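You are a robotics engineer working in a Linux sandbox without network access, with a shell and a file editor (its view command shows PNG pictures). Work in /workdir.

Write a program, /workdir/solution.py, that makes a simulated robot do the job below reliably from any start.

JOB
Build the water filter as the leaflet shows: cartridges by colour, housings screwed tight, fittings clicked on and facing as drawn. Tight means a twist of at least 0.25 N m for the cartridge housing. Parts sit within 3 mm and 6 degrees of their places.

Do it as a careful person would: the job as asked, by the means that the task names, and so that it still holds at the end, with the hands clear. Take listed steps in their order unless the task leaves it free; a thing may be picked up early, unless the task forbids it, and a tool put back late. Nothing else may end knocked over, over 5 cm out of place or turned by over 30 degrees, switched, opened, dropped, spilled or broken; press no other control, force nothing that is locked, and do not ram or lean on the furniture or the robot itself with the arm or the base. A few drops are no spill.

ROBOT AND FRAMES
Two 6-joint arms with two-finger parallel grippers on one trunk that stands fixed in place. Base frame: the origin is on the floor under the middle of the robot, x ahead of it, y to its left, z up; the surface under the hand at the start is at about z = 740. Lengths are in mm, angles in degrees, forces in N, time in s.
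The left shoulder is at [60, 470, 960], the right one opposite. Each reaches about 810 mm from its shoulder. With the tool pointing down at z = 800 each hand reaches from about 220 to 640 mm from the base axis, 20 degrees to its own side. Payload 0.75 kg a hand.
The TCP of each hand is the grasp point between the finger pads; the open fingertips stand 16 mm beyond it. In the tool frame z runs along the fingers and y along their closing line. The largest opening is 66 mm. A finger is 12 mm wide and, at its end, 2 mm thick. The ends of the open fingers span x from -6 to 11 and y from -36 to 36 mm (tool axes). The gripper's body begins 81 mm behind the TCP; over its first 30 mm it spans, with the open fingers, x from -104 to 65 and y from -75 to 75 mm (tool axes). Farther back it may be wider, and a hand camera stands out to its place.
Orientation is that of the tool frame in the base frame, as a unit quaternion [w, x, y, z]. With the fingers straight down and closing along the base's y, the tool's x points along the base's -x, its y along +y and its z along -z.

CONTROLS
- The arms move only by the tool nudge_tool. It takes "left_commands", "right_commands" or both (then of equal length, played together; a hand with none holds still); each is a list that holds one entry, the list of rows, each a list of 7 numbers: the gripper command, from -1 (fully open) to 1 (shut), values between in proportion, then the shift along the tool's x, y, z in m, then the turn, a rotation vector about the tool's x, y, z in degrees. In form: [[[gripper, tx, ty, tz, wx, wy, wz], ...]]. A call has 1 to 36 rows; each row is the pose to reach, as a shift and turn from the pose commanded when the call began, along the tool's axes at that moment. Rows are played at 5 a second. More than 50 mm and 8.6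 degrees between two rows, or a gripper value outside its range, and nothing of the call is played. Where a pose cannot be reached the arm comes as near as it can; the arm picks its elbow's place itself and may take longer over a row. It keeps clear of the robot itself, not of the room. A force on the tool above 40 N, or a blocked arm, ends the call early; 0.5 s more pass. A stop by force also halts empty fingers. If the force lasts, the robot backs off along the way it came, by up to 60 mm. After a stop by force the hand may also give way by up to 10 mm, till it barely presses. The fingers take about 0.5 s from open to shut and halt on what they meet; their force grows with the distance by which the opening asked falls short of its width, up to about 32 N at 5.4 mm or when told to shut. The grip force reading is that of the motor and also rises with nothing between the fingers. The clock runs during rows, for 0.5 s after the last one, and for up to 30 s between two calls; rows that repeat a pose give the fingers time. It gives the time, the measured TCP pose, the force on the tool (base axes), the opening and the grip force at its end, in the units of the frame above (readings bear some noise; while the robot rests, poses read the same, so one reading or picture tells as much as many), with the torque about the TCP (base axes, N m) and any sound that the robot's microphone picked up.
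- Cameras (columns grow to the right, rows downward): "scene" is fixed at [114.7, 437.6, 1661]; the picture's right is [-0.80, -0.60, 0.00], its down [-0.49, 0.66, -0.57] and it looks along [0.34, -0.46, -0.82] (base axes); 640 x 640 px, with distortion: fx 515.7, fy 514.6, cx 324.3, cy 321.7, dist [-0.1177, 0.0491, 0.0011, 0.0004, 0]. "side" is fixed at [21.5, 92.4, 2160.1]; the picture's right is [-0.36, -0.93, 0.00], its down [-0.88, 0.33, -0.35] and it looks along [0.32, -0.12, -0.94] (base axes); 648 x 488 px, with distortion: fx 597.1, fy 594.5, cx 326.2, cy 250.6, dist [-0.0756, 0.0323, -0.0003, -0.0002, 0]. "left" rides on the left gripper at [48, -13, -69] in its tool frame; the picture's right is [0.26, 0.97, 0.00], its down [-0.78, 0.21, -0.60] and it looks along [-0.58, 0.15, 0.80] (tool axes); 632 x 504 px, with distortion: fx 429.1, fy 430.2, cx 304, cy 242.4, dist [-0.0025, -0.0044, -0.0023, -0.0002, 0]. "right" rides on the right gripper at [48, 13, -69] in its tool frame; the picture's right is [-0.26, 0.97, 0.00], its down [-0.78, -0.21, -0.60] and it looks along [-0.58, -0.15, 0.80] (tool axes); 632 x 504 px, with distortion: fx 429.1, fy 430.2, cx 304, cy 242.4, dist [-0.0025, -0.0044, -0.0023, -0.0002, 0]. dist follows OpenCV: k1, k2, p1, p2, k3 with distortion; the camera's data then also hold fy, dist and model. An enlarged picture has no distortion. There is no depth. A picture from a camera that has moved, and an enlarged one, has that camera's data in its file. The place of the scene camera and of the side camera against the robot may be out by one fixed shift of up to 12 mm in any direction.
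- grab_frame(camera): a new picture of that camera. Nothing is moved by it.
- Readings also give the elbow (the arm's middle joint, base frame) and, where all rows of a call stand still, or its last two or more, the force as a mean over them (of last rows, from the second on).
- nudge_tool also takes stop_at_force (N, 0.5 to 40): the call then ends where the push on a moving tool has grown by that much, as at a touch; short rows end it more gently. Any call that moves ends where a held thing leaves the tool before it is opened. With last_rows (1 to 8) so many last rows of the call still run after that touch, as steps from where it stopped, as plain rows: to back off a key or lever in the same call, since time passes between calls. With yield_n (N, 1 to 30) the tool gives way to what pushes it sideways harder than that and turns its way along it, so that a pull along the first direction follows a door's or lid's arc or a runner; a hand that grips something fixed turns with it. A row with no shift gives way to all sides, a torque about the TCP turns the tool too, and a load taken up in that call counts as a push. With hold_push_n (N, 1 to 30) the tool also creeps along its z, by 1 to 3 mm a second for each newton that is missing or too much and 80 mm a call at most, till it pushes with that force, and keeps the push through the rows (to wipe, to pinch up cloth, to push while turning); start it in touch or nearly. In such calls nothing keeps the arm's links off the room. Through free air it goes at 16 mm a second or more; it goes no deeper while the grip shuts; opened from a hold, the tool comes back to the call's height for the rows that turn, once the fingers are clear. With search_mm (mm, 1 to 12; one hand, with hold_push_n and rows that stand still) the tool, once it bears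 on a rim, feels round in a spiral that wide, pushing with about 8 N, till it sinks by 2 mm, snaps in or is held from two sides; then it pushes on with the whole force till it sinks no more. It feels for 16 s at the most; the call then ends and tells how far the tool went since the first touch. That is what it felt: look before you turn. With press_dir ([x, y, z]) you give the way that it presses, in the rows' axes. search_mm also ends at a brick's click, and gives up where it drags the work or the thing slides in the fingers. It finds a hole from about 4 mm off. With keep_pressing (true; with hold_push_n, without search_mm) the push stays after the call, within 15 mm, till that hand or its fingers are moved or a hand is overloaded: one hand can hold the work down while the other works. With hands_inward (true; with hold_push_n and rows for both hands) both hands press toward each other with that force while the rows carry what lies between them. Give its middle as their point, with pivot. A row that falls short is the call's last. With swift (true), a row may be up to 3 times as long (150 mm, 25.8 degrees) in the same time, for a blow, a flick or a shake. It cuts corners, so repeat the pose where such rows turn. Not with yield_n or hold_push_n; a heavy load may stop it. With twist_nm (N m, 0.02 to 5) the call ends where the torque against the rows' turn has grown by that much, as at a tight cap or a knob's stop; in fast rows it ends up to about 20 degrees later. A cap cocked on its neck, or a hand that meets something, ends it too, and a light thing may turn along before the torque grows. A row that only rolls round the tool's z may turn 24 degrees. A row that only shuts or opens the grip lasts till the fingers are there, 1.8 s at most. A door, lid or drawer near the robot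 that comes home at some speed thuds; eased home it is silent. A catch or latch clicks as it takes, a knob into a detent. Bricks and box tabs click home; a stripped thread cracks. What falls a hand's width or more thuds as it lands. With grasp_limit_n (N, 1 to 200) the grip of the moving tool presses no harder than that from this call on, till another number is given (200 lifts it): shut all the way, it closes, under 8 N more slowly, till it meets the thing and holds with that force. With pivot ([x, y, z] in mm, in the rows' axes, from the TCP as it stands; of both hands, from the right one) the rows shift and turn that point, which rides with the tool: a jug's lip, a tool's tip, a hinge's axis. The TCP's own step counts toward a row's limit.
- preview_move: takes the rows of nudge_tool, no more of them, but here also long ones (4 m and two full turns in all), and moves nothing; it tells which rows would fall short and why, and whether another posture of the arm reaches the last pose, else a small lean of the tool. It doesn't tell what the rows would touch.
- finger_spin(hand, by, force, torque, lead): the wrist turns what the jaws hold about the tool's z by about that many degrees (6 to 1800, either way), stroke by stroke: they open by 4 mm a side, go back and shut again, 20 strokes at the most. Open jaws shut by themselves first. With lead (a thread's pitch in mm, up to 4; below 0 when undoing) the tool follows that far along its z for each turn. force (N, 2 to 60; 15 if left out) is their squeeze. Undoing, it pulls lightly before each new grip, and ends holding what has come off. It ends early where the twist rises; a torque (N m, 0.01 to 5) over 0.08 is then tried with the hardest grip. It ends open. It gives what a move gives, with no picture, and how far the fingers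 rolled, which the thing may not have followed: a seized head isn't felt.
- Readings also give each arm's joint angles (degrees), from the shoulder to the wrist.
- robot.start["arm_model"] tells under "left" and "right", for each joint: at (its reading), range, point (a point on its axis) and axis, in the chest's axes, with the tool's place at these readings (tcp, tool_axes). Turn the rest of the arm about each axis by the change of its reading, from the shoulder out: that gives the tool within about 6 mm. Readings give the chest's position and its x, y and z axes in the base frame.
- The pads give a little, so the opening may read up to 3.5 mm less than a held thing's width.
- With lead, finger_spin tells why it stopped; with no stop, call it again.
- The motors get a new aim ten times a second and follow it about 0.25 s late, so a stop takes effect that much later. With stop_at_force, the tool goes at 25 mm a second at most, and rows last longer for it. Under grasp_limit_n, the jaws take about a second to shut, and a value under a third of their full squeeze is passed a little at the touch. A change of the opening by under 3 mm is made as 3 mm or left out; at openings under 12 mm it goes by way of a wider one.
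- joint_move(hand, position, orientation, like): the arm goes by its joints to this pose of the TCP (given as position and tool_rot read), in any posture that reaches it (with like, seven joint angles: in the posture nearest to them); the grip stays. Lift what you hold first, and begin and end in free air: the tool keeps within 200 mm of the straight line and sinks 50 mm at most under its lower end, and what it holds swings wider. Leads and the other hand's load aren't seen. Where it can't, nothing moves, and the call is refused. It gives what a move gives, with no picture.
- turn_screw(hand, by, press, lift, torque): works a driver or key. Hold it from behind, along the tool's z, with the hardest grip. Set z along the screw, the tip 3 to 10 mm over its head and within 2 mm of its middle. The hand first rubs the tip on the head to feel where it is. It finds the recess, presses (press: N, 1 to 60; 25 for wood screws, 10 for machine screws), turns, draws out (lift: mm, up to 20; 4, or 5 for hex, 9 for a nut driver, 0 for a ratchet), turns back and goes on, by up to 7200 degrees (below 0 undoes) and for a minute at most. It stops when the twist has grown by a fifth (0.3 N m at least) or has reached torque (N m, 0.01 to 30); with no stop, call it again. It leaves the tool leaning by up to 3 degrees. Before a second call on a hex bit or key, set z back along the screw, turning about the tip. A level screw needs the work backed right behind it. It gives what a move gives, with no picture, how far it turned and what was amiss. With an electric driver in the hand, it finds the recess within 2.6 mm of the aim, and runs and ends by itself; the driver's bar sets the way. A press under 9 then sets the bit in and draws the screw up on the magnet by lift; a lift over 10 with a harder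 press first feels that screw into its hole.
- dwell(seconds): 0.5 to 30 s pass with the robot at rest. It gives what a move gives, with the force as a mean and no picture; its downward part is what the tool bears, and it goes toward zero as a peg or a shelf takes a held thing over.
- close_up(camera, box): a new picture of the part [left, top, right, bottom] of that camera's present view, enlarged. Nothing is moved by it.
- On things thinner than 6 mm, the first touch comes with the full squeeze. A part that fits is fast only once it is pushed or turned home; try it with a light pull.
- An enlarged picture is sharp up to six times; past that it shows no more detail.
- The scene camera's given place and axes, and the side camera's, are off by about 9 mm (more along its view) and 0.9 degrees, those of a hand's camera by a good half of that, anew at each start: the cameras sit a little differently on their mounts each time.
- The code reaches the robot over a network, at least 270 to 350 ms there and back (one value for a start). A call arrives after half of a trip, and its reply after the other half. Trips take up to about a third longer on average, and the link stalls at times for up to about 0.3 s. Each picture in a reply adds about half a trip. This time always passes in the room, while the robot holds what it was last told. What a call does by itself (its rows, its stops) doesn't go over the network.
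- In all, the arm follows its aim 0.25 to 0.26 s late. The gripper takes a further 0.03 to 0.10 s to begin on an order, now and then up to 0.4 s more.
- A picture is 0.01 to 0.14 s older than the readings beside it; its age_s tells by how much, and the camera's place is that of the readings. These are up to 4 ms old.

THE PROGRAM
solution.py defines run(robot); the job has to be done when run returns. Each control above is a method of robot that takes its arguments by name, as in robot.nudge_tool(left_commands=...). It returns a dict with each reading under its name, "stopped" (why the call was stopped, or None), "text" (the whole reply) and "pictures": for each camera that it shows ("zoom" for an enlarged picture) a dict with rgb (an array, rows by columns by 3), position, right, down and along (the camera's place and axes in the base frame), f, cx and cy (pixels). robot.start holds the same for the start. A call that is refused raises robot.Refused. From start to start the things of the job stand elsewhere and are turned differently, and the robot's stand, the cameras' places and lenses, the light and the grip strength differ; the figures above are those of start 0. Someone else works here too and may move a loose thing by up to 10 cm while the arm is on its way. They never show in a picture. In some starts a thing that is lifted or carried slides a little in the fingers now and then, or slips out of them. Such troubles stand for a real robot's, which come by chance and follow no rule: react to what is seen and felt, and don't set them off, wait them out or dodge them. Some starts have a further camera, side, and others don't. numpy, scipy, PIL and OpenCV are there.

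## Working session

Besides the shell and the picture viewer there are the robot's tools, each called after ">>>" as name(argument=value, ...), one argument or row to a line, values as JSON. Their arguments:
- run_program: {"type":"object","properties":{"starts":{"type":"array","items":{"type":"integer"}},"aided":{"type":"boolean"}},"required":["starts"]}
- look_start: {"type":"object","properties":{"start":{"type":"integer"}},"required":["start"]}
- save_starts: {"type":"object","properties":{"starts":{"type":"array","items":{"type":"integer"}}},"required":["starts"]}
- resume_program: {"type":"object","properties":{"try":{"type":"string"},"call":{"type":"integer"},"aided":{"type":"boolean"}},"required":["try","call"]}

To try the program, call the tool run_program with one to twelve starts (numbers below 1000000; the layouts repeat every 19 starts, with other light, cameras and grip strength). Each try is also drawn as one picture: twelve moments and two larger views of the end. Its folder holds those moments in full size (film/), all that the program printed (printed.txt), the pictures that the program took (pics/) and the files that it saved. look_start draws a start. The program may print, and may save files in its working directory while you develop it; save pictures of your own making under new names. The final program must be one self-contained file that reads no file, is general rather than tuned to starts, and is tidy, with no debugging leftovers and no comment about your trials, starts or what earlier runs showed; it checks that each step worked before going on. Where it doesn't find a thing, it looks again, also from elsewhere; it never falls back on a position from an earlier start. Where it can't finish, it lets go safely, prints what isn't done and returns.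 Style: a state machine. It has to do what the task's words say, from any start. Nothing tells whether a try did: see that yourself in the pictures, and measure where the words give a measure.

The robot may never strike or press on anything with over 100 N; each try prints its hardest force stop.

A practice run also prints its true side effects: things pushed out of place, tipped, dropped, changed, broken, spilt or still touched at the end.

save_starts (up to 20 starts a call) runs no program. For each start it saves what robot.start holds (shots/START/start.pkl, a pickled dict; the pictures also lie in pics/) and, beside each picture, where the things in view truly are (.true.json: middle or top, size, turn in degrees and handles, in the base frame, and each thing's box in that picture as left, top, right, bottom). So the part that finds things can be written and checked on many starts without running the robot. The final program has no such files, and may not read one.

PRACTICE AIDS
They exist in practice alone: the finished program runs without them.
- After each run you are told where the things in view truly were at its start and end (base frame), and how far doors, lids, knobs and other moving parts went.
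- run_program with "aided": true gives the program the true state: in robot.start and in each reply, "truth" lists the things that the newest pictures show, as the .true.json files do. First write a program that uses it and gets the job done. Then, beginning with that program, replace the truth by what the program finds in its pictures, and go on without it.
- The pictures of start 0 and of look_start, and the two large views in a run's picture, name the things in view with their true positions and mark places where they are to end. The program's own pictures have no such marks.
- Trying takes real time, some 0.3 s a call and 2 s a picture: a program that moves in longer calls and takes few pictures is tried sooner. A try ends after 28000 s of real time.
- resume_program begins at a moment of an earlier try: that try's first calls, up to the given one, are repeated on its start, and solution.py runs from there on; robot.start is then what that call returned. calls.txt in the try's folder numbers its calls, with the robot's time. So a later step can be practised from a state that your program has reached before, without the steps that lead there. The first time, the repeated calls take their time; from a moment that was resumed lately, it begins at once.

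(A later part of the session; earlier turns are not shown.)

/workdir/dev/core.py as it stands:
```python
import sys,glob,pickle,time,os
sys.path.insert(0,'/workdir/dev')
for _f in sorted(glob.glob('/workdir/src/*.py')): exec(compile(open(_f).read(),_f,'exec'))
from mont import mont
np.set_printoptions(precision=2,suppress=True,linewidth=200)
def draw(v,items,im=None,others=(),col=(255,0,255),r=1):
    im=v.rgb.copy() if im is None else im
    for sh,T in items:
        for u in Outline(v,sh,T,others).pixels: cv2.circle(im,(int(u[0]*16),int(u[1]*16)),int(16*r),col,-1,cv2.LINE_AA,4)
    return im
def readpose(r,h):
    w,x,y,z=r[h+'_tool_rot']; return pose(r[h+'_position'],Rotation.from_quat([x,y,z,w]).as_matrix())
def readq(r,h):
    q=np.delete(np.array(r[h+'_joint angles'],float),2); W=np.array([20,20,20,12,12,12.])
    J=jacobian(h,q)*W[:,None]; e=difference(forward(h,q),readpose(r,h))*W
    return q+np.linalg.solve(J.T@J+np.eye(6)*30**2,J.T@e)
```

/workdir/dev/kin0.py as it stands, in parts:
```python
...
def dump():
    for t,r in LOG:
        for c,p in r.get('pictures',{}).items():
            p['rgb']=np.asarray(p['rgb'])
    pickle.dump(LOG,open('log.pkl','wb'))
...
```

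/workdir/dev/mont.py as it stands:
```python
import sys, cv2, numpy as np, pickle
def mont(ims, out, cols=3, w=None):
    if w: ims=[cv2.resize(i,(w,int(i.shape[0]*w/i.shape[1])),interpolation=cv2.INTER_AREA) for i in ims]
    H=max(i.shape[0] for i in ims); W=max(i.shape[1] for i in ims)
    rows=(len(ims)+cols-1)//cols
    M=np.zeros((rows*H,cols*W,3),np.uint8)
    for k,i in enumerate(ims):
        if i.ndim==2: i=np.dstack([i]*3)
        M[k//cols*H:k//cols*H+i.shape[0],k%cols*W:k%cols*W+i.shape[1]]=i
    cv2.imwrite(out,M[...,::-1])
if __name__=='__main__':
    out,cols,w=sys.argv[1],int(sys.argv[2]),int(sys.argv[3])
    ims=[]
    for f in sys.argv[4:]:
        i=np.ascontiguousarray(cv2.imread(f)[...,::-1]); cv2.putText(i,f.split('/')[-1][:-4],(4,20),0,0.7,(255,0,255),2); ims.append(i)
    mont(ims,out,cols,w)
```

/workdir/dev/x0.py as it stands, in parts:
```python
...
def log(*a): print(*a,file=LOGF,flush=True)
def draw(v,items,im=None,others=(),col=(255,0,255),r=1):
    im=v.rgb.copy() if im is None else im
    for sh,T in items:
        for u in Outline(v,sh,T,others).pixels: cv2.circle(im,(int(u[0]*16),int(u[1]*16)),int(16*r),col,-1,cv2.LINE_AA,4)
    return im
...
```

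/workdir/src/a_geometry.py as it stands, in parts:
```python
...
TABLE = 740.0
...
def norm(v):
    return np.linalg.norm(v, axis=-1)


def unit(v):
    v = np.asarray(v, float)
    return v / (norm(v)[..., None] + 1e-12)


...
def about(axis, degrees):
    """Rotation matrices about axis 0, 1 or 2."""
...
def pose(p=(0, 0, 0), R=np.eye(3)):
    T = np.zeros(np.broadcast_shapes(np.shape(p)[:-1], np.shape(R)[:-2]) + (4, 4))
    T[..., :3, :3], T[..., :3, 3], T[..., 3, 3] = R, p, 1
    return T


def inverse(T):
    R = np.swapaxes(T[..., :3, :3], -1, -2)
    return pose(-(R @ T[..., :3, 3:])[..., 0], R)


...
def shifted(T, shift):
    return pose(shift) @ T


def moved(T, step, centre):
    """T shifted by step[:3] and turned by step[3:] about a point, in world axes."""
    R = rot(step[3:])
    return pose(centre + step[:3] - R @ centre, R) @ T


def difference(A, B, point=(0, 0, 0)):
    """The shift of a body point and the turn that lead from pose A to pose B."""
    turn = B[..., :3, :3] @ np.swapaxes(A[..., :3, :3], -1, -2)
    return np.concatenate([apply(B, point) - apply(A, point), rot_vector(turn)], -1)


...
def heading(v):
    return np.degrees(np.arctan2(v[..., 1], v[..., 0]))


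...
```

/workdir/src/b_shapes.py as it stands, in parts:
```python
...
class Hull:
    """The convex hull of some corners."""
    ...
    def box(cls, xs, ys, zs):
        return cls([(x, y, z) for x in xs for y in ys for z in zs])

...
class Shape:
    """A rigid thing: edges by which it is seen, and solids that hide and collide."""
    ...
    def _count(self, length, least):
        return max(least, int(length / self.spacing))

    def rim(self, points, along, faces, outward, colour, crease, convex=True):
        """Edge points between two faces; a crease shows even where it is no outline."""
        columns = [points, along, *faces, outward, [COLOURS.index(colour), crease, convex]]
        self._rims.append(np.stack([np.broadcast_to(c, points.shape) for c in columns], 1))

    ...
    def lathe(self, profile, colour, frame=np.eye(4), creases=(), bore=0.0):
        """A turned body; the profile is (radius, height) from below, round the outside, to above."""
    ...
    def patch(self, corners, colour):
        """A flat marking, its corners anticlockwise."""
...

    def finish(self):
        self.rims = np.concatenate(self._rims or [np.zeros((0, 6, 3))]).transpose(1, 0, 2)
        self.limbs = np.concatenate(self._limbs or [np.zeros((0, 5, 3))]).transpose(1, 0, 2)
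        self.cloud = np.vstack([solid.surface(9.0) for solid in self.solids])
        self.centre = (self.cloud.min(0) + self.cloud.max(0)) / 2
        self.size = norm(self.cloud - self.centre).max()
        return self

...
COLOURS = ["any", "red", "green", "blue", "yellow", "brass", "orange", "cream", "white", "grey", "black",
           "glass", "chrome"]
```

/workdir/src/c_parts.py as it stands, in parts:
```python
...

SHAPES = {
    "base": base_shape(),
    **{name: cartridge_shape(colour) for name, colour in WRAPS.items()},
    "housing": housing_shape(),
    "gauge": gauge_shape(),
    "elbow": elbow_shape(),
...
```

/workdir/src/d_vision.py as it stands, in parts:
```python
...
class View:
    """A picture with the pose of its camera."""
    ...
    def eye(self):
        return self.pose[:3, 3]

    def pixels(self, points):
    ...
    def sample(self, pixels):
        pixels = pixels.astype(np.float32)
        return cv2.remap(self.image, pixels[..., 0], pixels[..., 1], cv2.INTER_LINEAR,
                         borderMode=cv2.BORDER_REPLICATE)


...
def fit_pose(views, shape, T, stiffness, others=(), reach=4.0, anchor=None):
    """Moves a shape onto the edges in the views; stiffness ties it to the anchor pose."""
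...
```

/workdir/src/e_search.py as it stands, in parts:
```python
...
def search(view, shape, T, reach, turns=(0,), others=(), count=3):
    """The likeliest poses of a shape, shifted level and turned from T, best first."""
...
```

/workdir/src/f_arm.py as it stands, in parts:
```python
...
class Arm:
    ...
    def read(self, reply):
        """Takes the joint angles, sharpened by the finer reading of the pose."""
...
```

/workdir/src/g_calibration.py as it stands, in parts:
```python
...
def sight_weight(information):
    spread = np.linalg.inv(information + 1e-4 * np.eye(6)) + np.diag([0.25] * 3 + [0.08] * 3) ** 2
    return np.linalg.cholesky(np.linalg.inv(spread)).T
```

View /workdir/v/a.png

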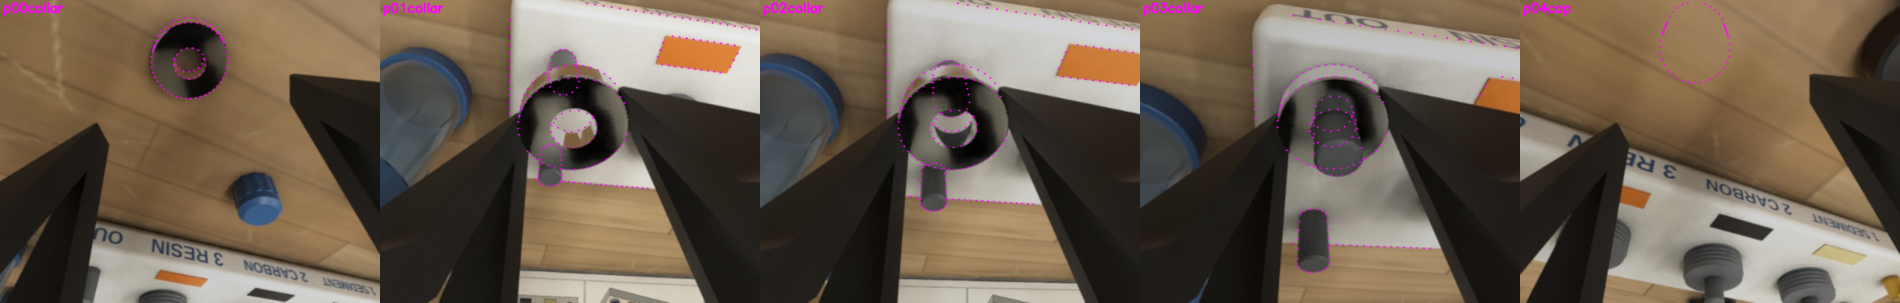

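```bash
cd /workdir && cat > dev/surv.py <<'E'
from core import *
def stitch(pics,zoom=3.0):
    full=View(pics[0]); size=(full.size*zoom).astype(int); f=full.focal[0]*zoom; c=full.middle*zoom
    K=np.array([[full.focal[0],0,full.middle[0]],[0,full.focal[1],full.middle[1]],[0,0,1]]); K2=np.array([[f,0,c[0]],[0,f,c[1]],[0,0,1]])
    mx,my=cv2.initUndistortRectifyMap(K,full.lens,None,K2,tuple(size),cv2.CV_32FC1); ref=cv2.remap(full.rgb,mx,my,cv2.INTER_LINEAR); out=ref.copy()
    for p in pics[1:]:
        k=f/p['f']; A=np.array([[k,0,c[0]-k*p['cx']],[0,k,c[1]-k*p['cy']]])
        w=cv2.warpAffine(np.ascontiguousarray(p['rgb']),A,tuple(size),flags=cv2.INTER_LINEAR); m=cv2.erode((w.sum(2)>0).astype(np.uint8),np.ones((5,5)))>0
        ok=m&(w.max(2)<245)&(ref.min(2)>20); g=np.median(ref[ok][::7]/(w[ok][::7]+1e-3),0); out[m]=np.clip(w[m]*g,0,255)
    return {**pics[0],'rgb':out,'f':f,'fy':f,'cx':c[0],'cy':c[1],'dist':np.zeros(5)}
def load(s):
    fn=f'/workdir/dev/mos{s}.pkl'
    if not os.path.exists(fn):
        L=pickle.load(open(glob.glob(f'/workdir/runs/007_start{s}/log.pkl')[0],'rb')); P=[list(r['pictures'].values())[0] for t,r in L if t in('scene','scenez')]
        pickle.dump((stitch(P),P[0],L[-1][1]['truth'],[r['pictures']['side'] for t,r in L if t=='side'][0]),open(fn,'wb'))
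    return pickle.load(open(fn,'rb'))
ST=[19]+list(range(21,32))
def truebase(tr): t=tr[0]; return pose([*t['centre'][:2],TABLE],about(2,t['yaw']))
def corrected(p,tr):
    v=View(p); S=SHAPES['base']; B=truebase(tr)
    f=max([fit_pose([v],S,T,[.01,.01,.01,1,1,.05],reach=8) for sc,T in search(v,S,B,45,(-2,0,2))],key=lambda f:f.quality); f=fit_pose([v],S,f.pose,[.01,.01,.005,.3,.3,.05])
    seen=inverse(v.pose)@f.pose; W=sight_weight(f.information)
    r=least_squares(lambda x:np.r_[x/([6]*3+[.6]*3),W@difference(moved(v.given,x,v.eye)@seen,B,S.centre)],np.zeros(6))
    v.pose=moved(v.given,r.x,v.eye); return v,f.quality,r.x
def ortho(v,z=740,k=1,xs=(200,950),ys=(-800,700)):
    gy,gx=np.meshgrid(np.arange(ys[1],ys[0],-1/k),np.arange(xs[1],xs[0],-1/k))
    return np.ascontiguousarray(v.sample(v.pixels(np.stack([gx,gy,gx*0+z],-1).reshape(-1,3)).reshape(*gx.shape,2)).astype(np.uint8))
E
cat > dev/t.py <<'E'
from surv import *
ims=[]
for s in ST:
    m,full,tr,side=load(s); v,q,x=corrected(m,tr); print(s,v.eye.round(),round(q,2),x)
    if s in(19,21,23,25):
        v2,q,x=corrected(side,tr); im=ortho(v if s!=23 else v2)
        for gx in range(200,950,50):
            for gy in range(-800,700,50): cv2.circle(im,(700-gy,950-gx),2 if gx%100==0 and gy%100==0 else 1,(255,0,0) if gy else (0,0,255),-1)
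        ims.append(im)
mont(ims,'v/a.png',2,1000)
E
python3 dev/t.py
```

```text
19 [ 397.  965. 1684.] 0.91 [ -4.74  -6.33 -15.17  -0.14   0.61   1.24]
21 [ 712.  957. 1813.] 0.9 [-10.18 -10.72  12.56   0.5   -0.74  -1.05]
22 [ 204.  729. 1648.] 0.93 [ 6.6   5.29  2.76  0.26  0.04 -0.06]
23 [ 653.  473. 1573.] 0.92 [ 0.53  2.94 14.59  1.54 -0.41 -0.07]
24 [ 446.  639. 1545.] 0.83 [ -3.74   6.45 -16.34  -0.87   0.11  -1.  ]
25 [ 808.  235. 1703.] 0.83 [-1.46  2.77 -3.41  0.48 -1.02  0.59]
26 [ 727.  491. 1471.] 0.85 [-0.   -2.81 -2.46 -0.4   0.25 -0.47]
27 [-132.  927. 1756.] 0.99 [-6.66  2.86  2.84  0.55 -0.31 -0.26]
28 [  18.  533. 1948.] 0.95 [ 6.46 -3.16  0.89  0.29  0.3  -1.11]
29 [ 156.  607. 1459.] 0.97 [15.28  9.77 -0.62  0.21  0.34  0.22]
30 [ 694. 1115. 1538.] 0.76 [ -4.94  -4.31 -32.53  -2.13  -0.84  -0.03]
31 [ 585.  712. 1974.] 0.97 [-9.33  4.73 -6.53  0.22 -0.19 -0.07]
```

View /workdir/v/a.png

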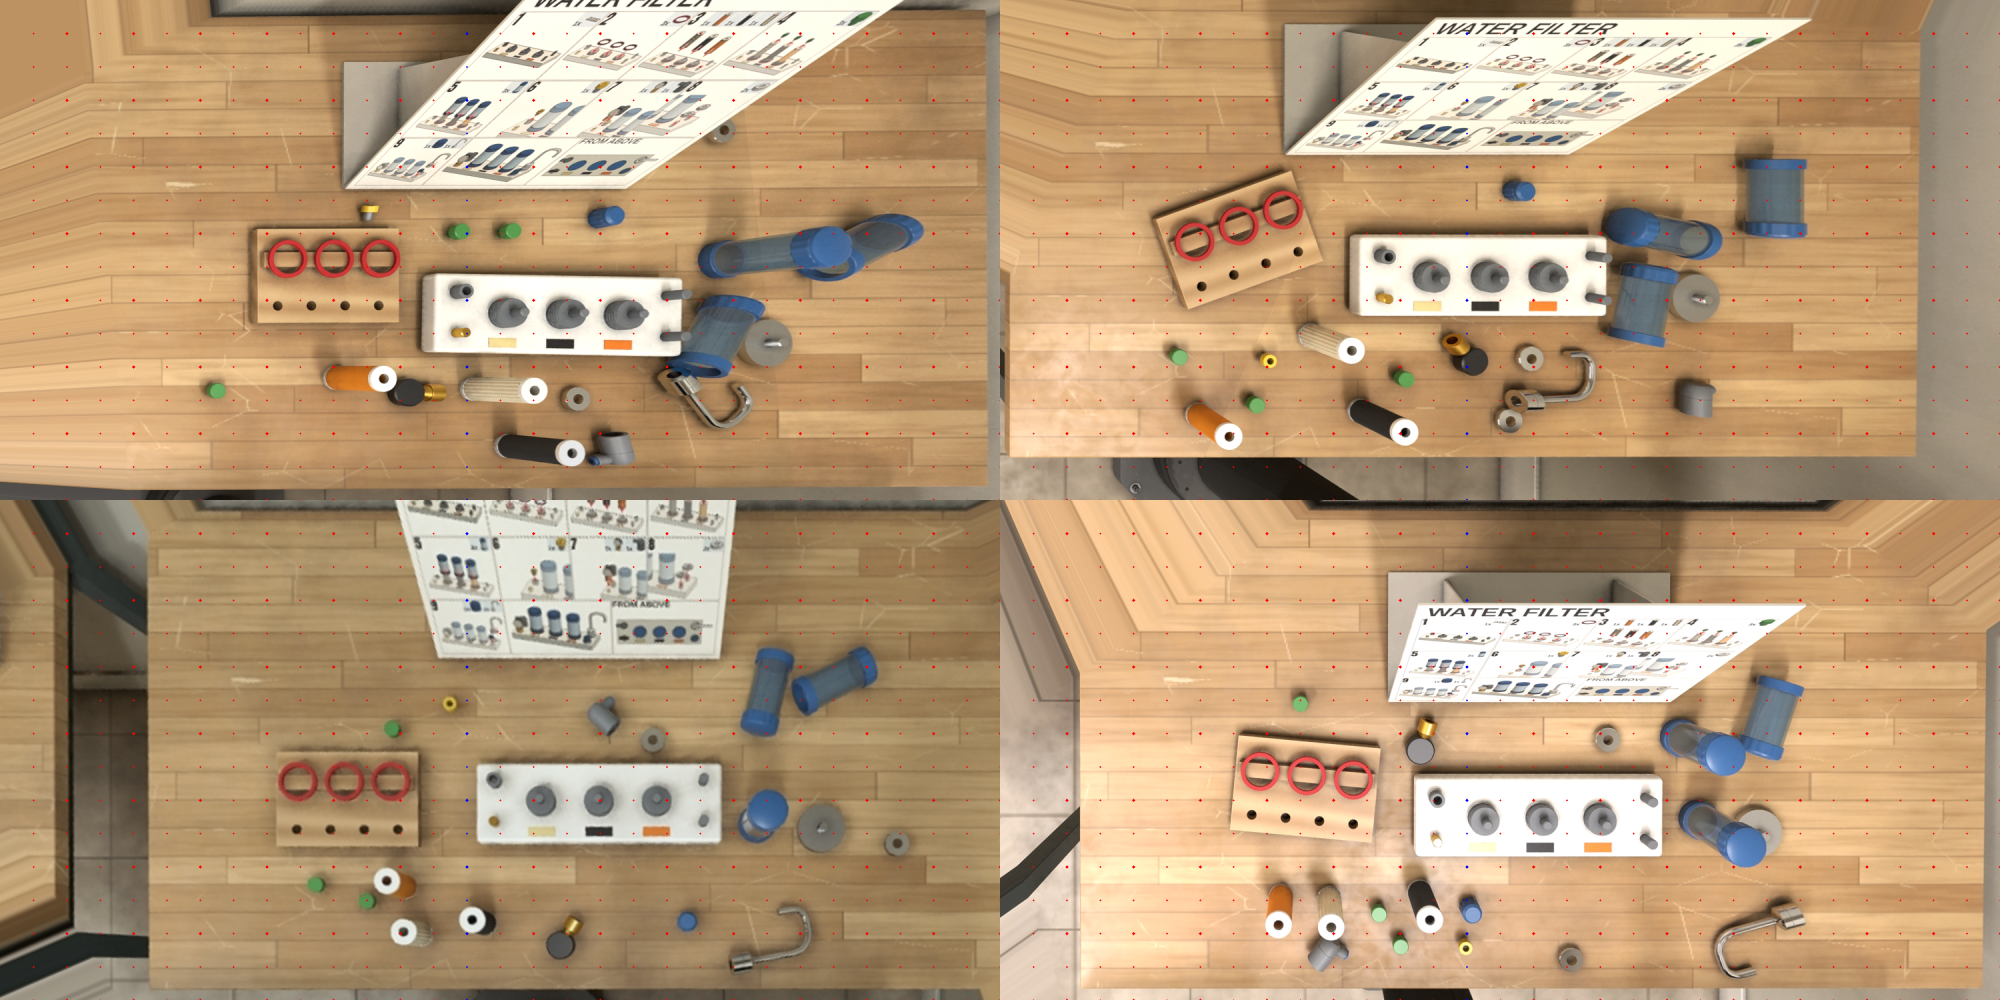

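```bash
cd /workdir && python3 - <<'E'
s=open('src/b_shapes.py').read()
s=s.replace('''    def finish(self):''','''    def block(self, xs, ys, zs, colour):
        """A box with the four edges of its top."""
        corners = np.array([(xs[i], ys[j], zs[1]) for i, j in ((0, 0), (1, 0), (1, 1), (0, 1))], float)
        for a, b in zip(corners, np.roll(corners, -1, 0)):
            out = np.cross(unit(b - a), Z)
            points = np.linspace(a, b, self._count(norm(b - a), 3) + 2)[1:-1]
            self.rim(points, unit(b - a), (Z, out), Z + out, colour, True)
        self.solids.append(Hull.box(xs, ys, zs))
        return self

    def finish(self):''')
s=s.replace('''"glass", "chrome"]''','''"glass", "chrome", "wood", "paper"]''')
open('src/b_shapes.py','w').write(s)
s=open('src/c_parts.py').read()
s=s.replace('''SHAPES = {
''','''def leaflet_shape():
    card = [(0, 210, 0), (0, -210, 0), (150, -210, 268), (150, 210, 268)]
    shape = Shape(12.0).patch(card, "paper")
    shape.solids.append(Hull(card + [(193, y, 0) for y in (210, -210)]))
    return shape.finish()


def rack_shape():
    shape = Shape(5.0).block((-70, 70), (-105, 105), (0, 16), "wood")
    for y in (-75, -25, 25, 75):
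        shape.lathe([(9, 16.1), (6.7, 16.1), (6.7, 14)], "wood", pose([-45, y, 0]), [1])
    shape.solids.append(Hull.box((17, 35), (-102, 102), (16, 24)))
    return shape.finish()


SHAPES = {
    "leaflet": leaflet_shape(),
    "rack": rack_shape(),
''')
open('src/c_parts.py','w').write(s)
E
cat > dev/t.py <<'E'
from surv import *
import json
CAL,P=pickle.load(open('dev/parts.pkl','rb'))
V=[]
for f in sorted(glob.glob('runs/014_start1/pics/0*left.json')):
    pass
for o in P:
    if o['h']=='left' and o['n'] in('seal',): v=View(o['p']); v.pose=o['T']; V.append(v)
ims=[]
def mk(g):
    shape = Shape(5.0).block((-g[0], g[0]), (-g[1], g[1]), (0, g[2]), "wood")
    for y in (-1.5, -.5, .5, 1.5): shape.lathe([(9, g[2]+.1), (g[5], g[2]+.1), (g[5], 12)], "wood", pose([-g[3], y*g[4], 0]), [1])
    return shape.finish()
D=[]
for s in ST:
    m,full,tr,side=load(s); v,q,x=corrected(m,tr); S=[np.array(t['centre']) for t in tr if 'seal' in t['name']]; c=np.mean(S,0); a=heading(S[0]-S[2])-90
    T=pose([*c[:2],740],about(2,a))@pose([-26,0,0]); seals=[(SHAPES['seal'],pose(p-[0,0,2])) for p in S]
    sf=fit_pose([v],SHAPES['seal'],seals[1][1],[.01,.01,100,100,100,1],reach=8); d=sf.pose[:3,3]-seals[1][1][:3,3]; T=shifted(T,d); seals=[(a_,shifted(b_,d)) for a_,b_ in seals]
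    f=fit_pose([v],SHAPES['rack'],T,[.01,.01,.01,100,100,.01],seals,reach=6); print(s,round(f.quality,2),(inverse(T)@f.pose)[:3,3],a.round())
    u=v.pixels(T[:3,3]).astype(int); ims.append(draw(v,[(SHAPES['rack'],f.pose)])[max(u[1]-220,0):u[1]+220,max(u[0]-220,0):u[0]+220])
mont(ims[:4],'v/a.png',4,440)
E
python3 dev/t.py
```

```text
19 0.99 [ 4.71 -6.2  -7.68] -0.0
21 1.0 [ 6.55  6.3  11.11] 20.0
22 1.0 [ 3.53 -0.42 -1.74] -2.0
23 1.0 [ 5.12  4.74 10.14] 0.0
24 1.0 [  4.73  -8.42 -15.39] 15.0
25 1.0 [4.76 0.48 1.8 ] -5.0
26 1.0 [ 2.74 -0.15 -0.47] 6.0
27 0.96 [ 3.2  -0.32 -0.86] 3.0
28 1.0 [0.09 0.28 4.05] -14.0
29 1.0 [1.7  0.85 1.11] -1.0
30 0.95 [ -2.61 -26.05 -22.61] -5.0
31 1.0 [ 2.08 -4.18 -9.82] 22.0
```

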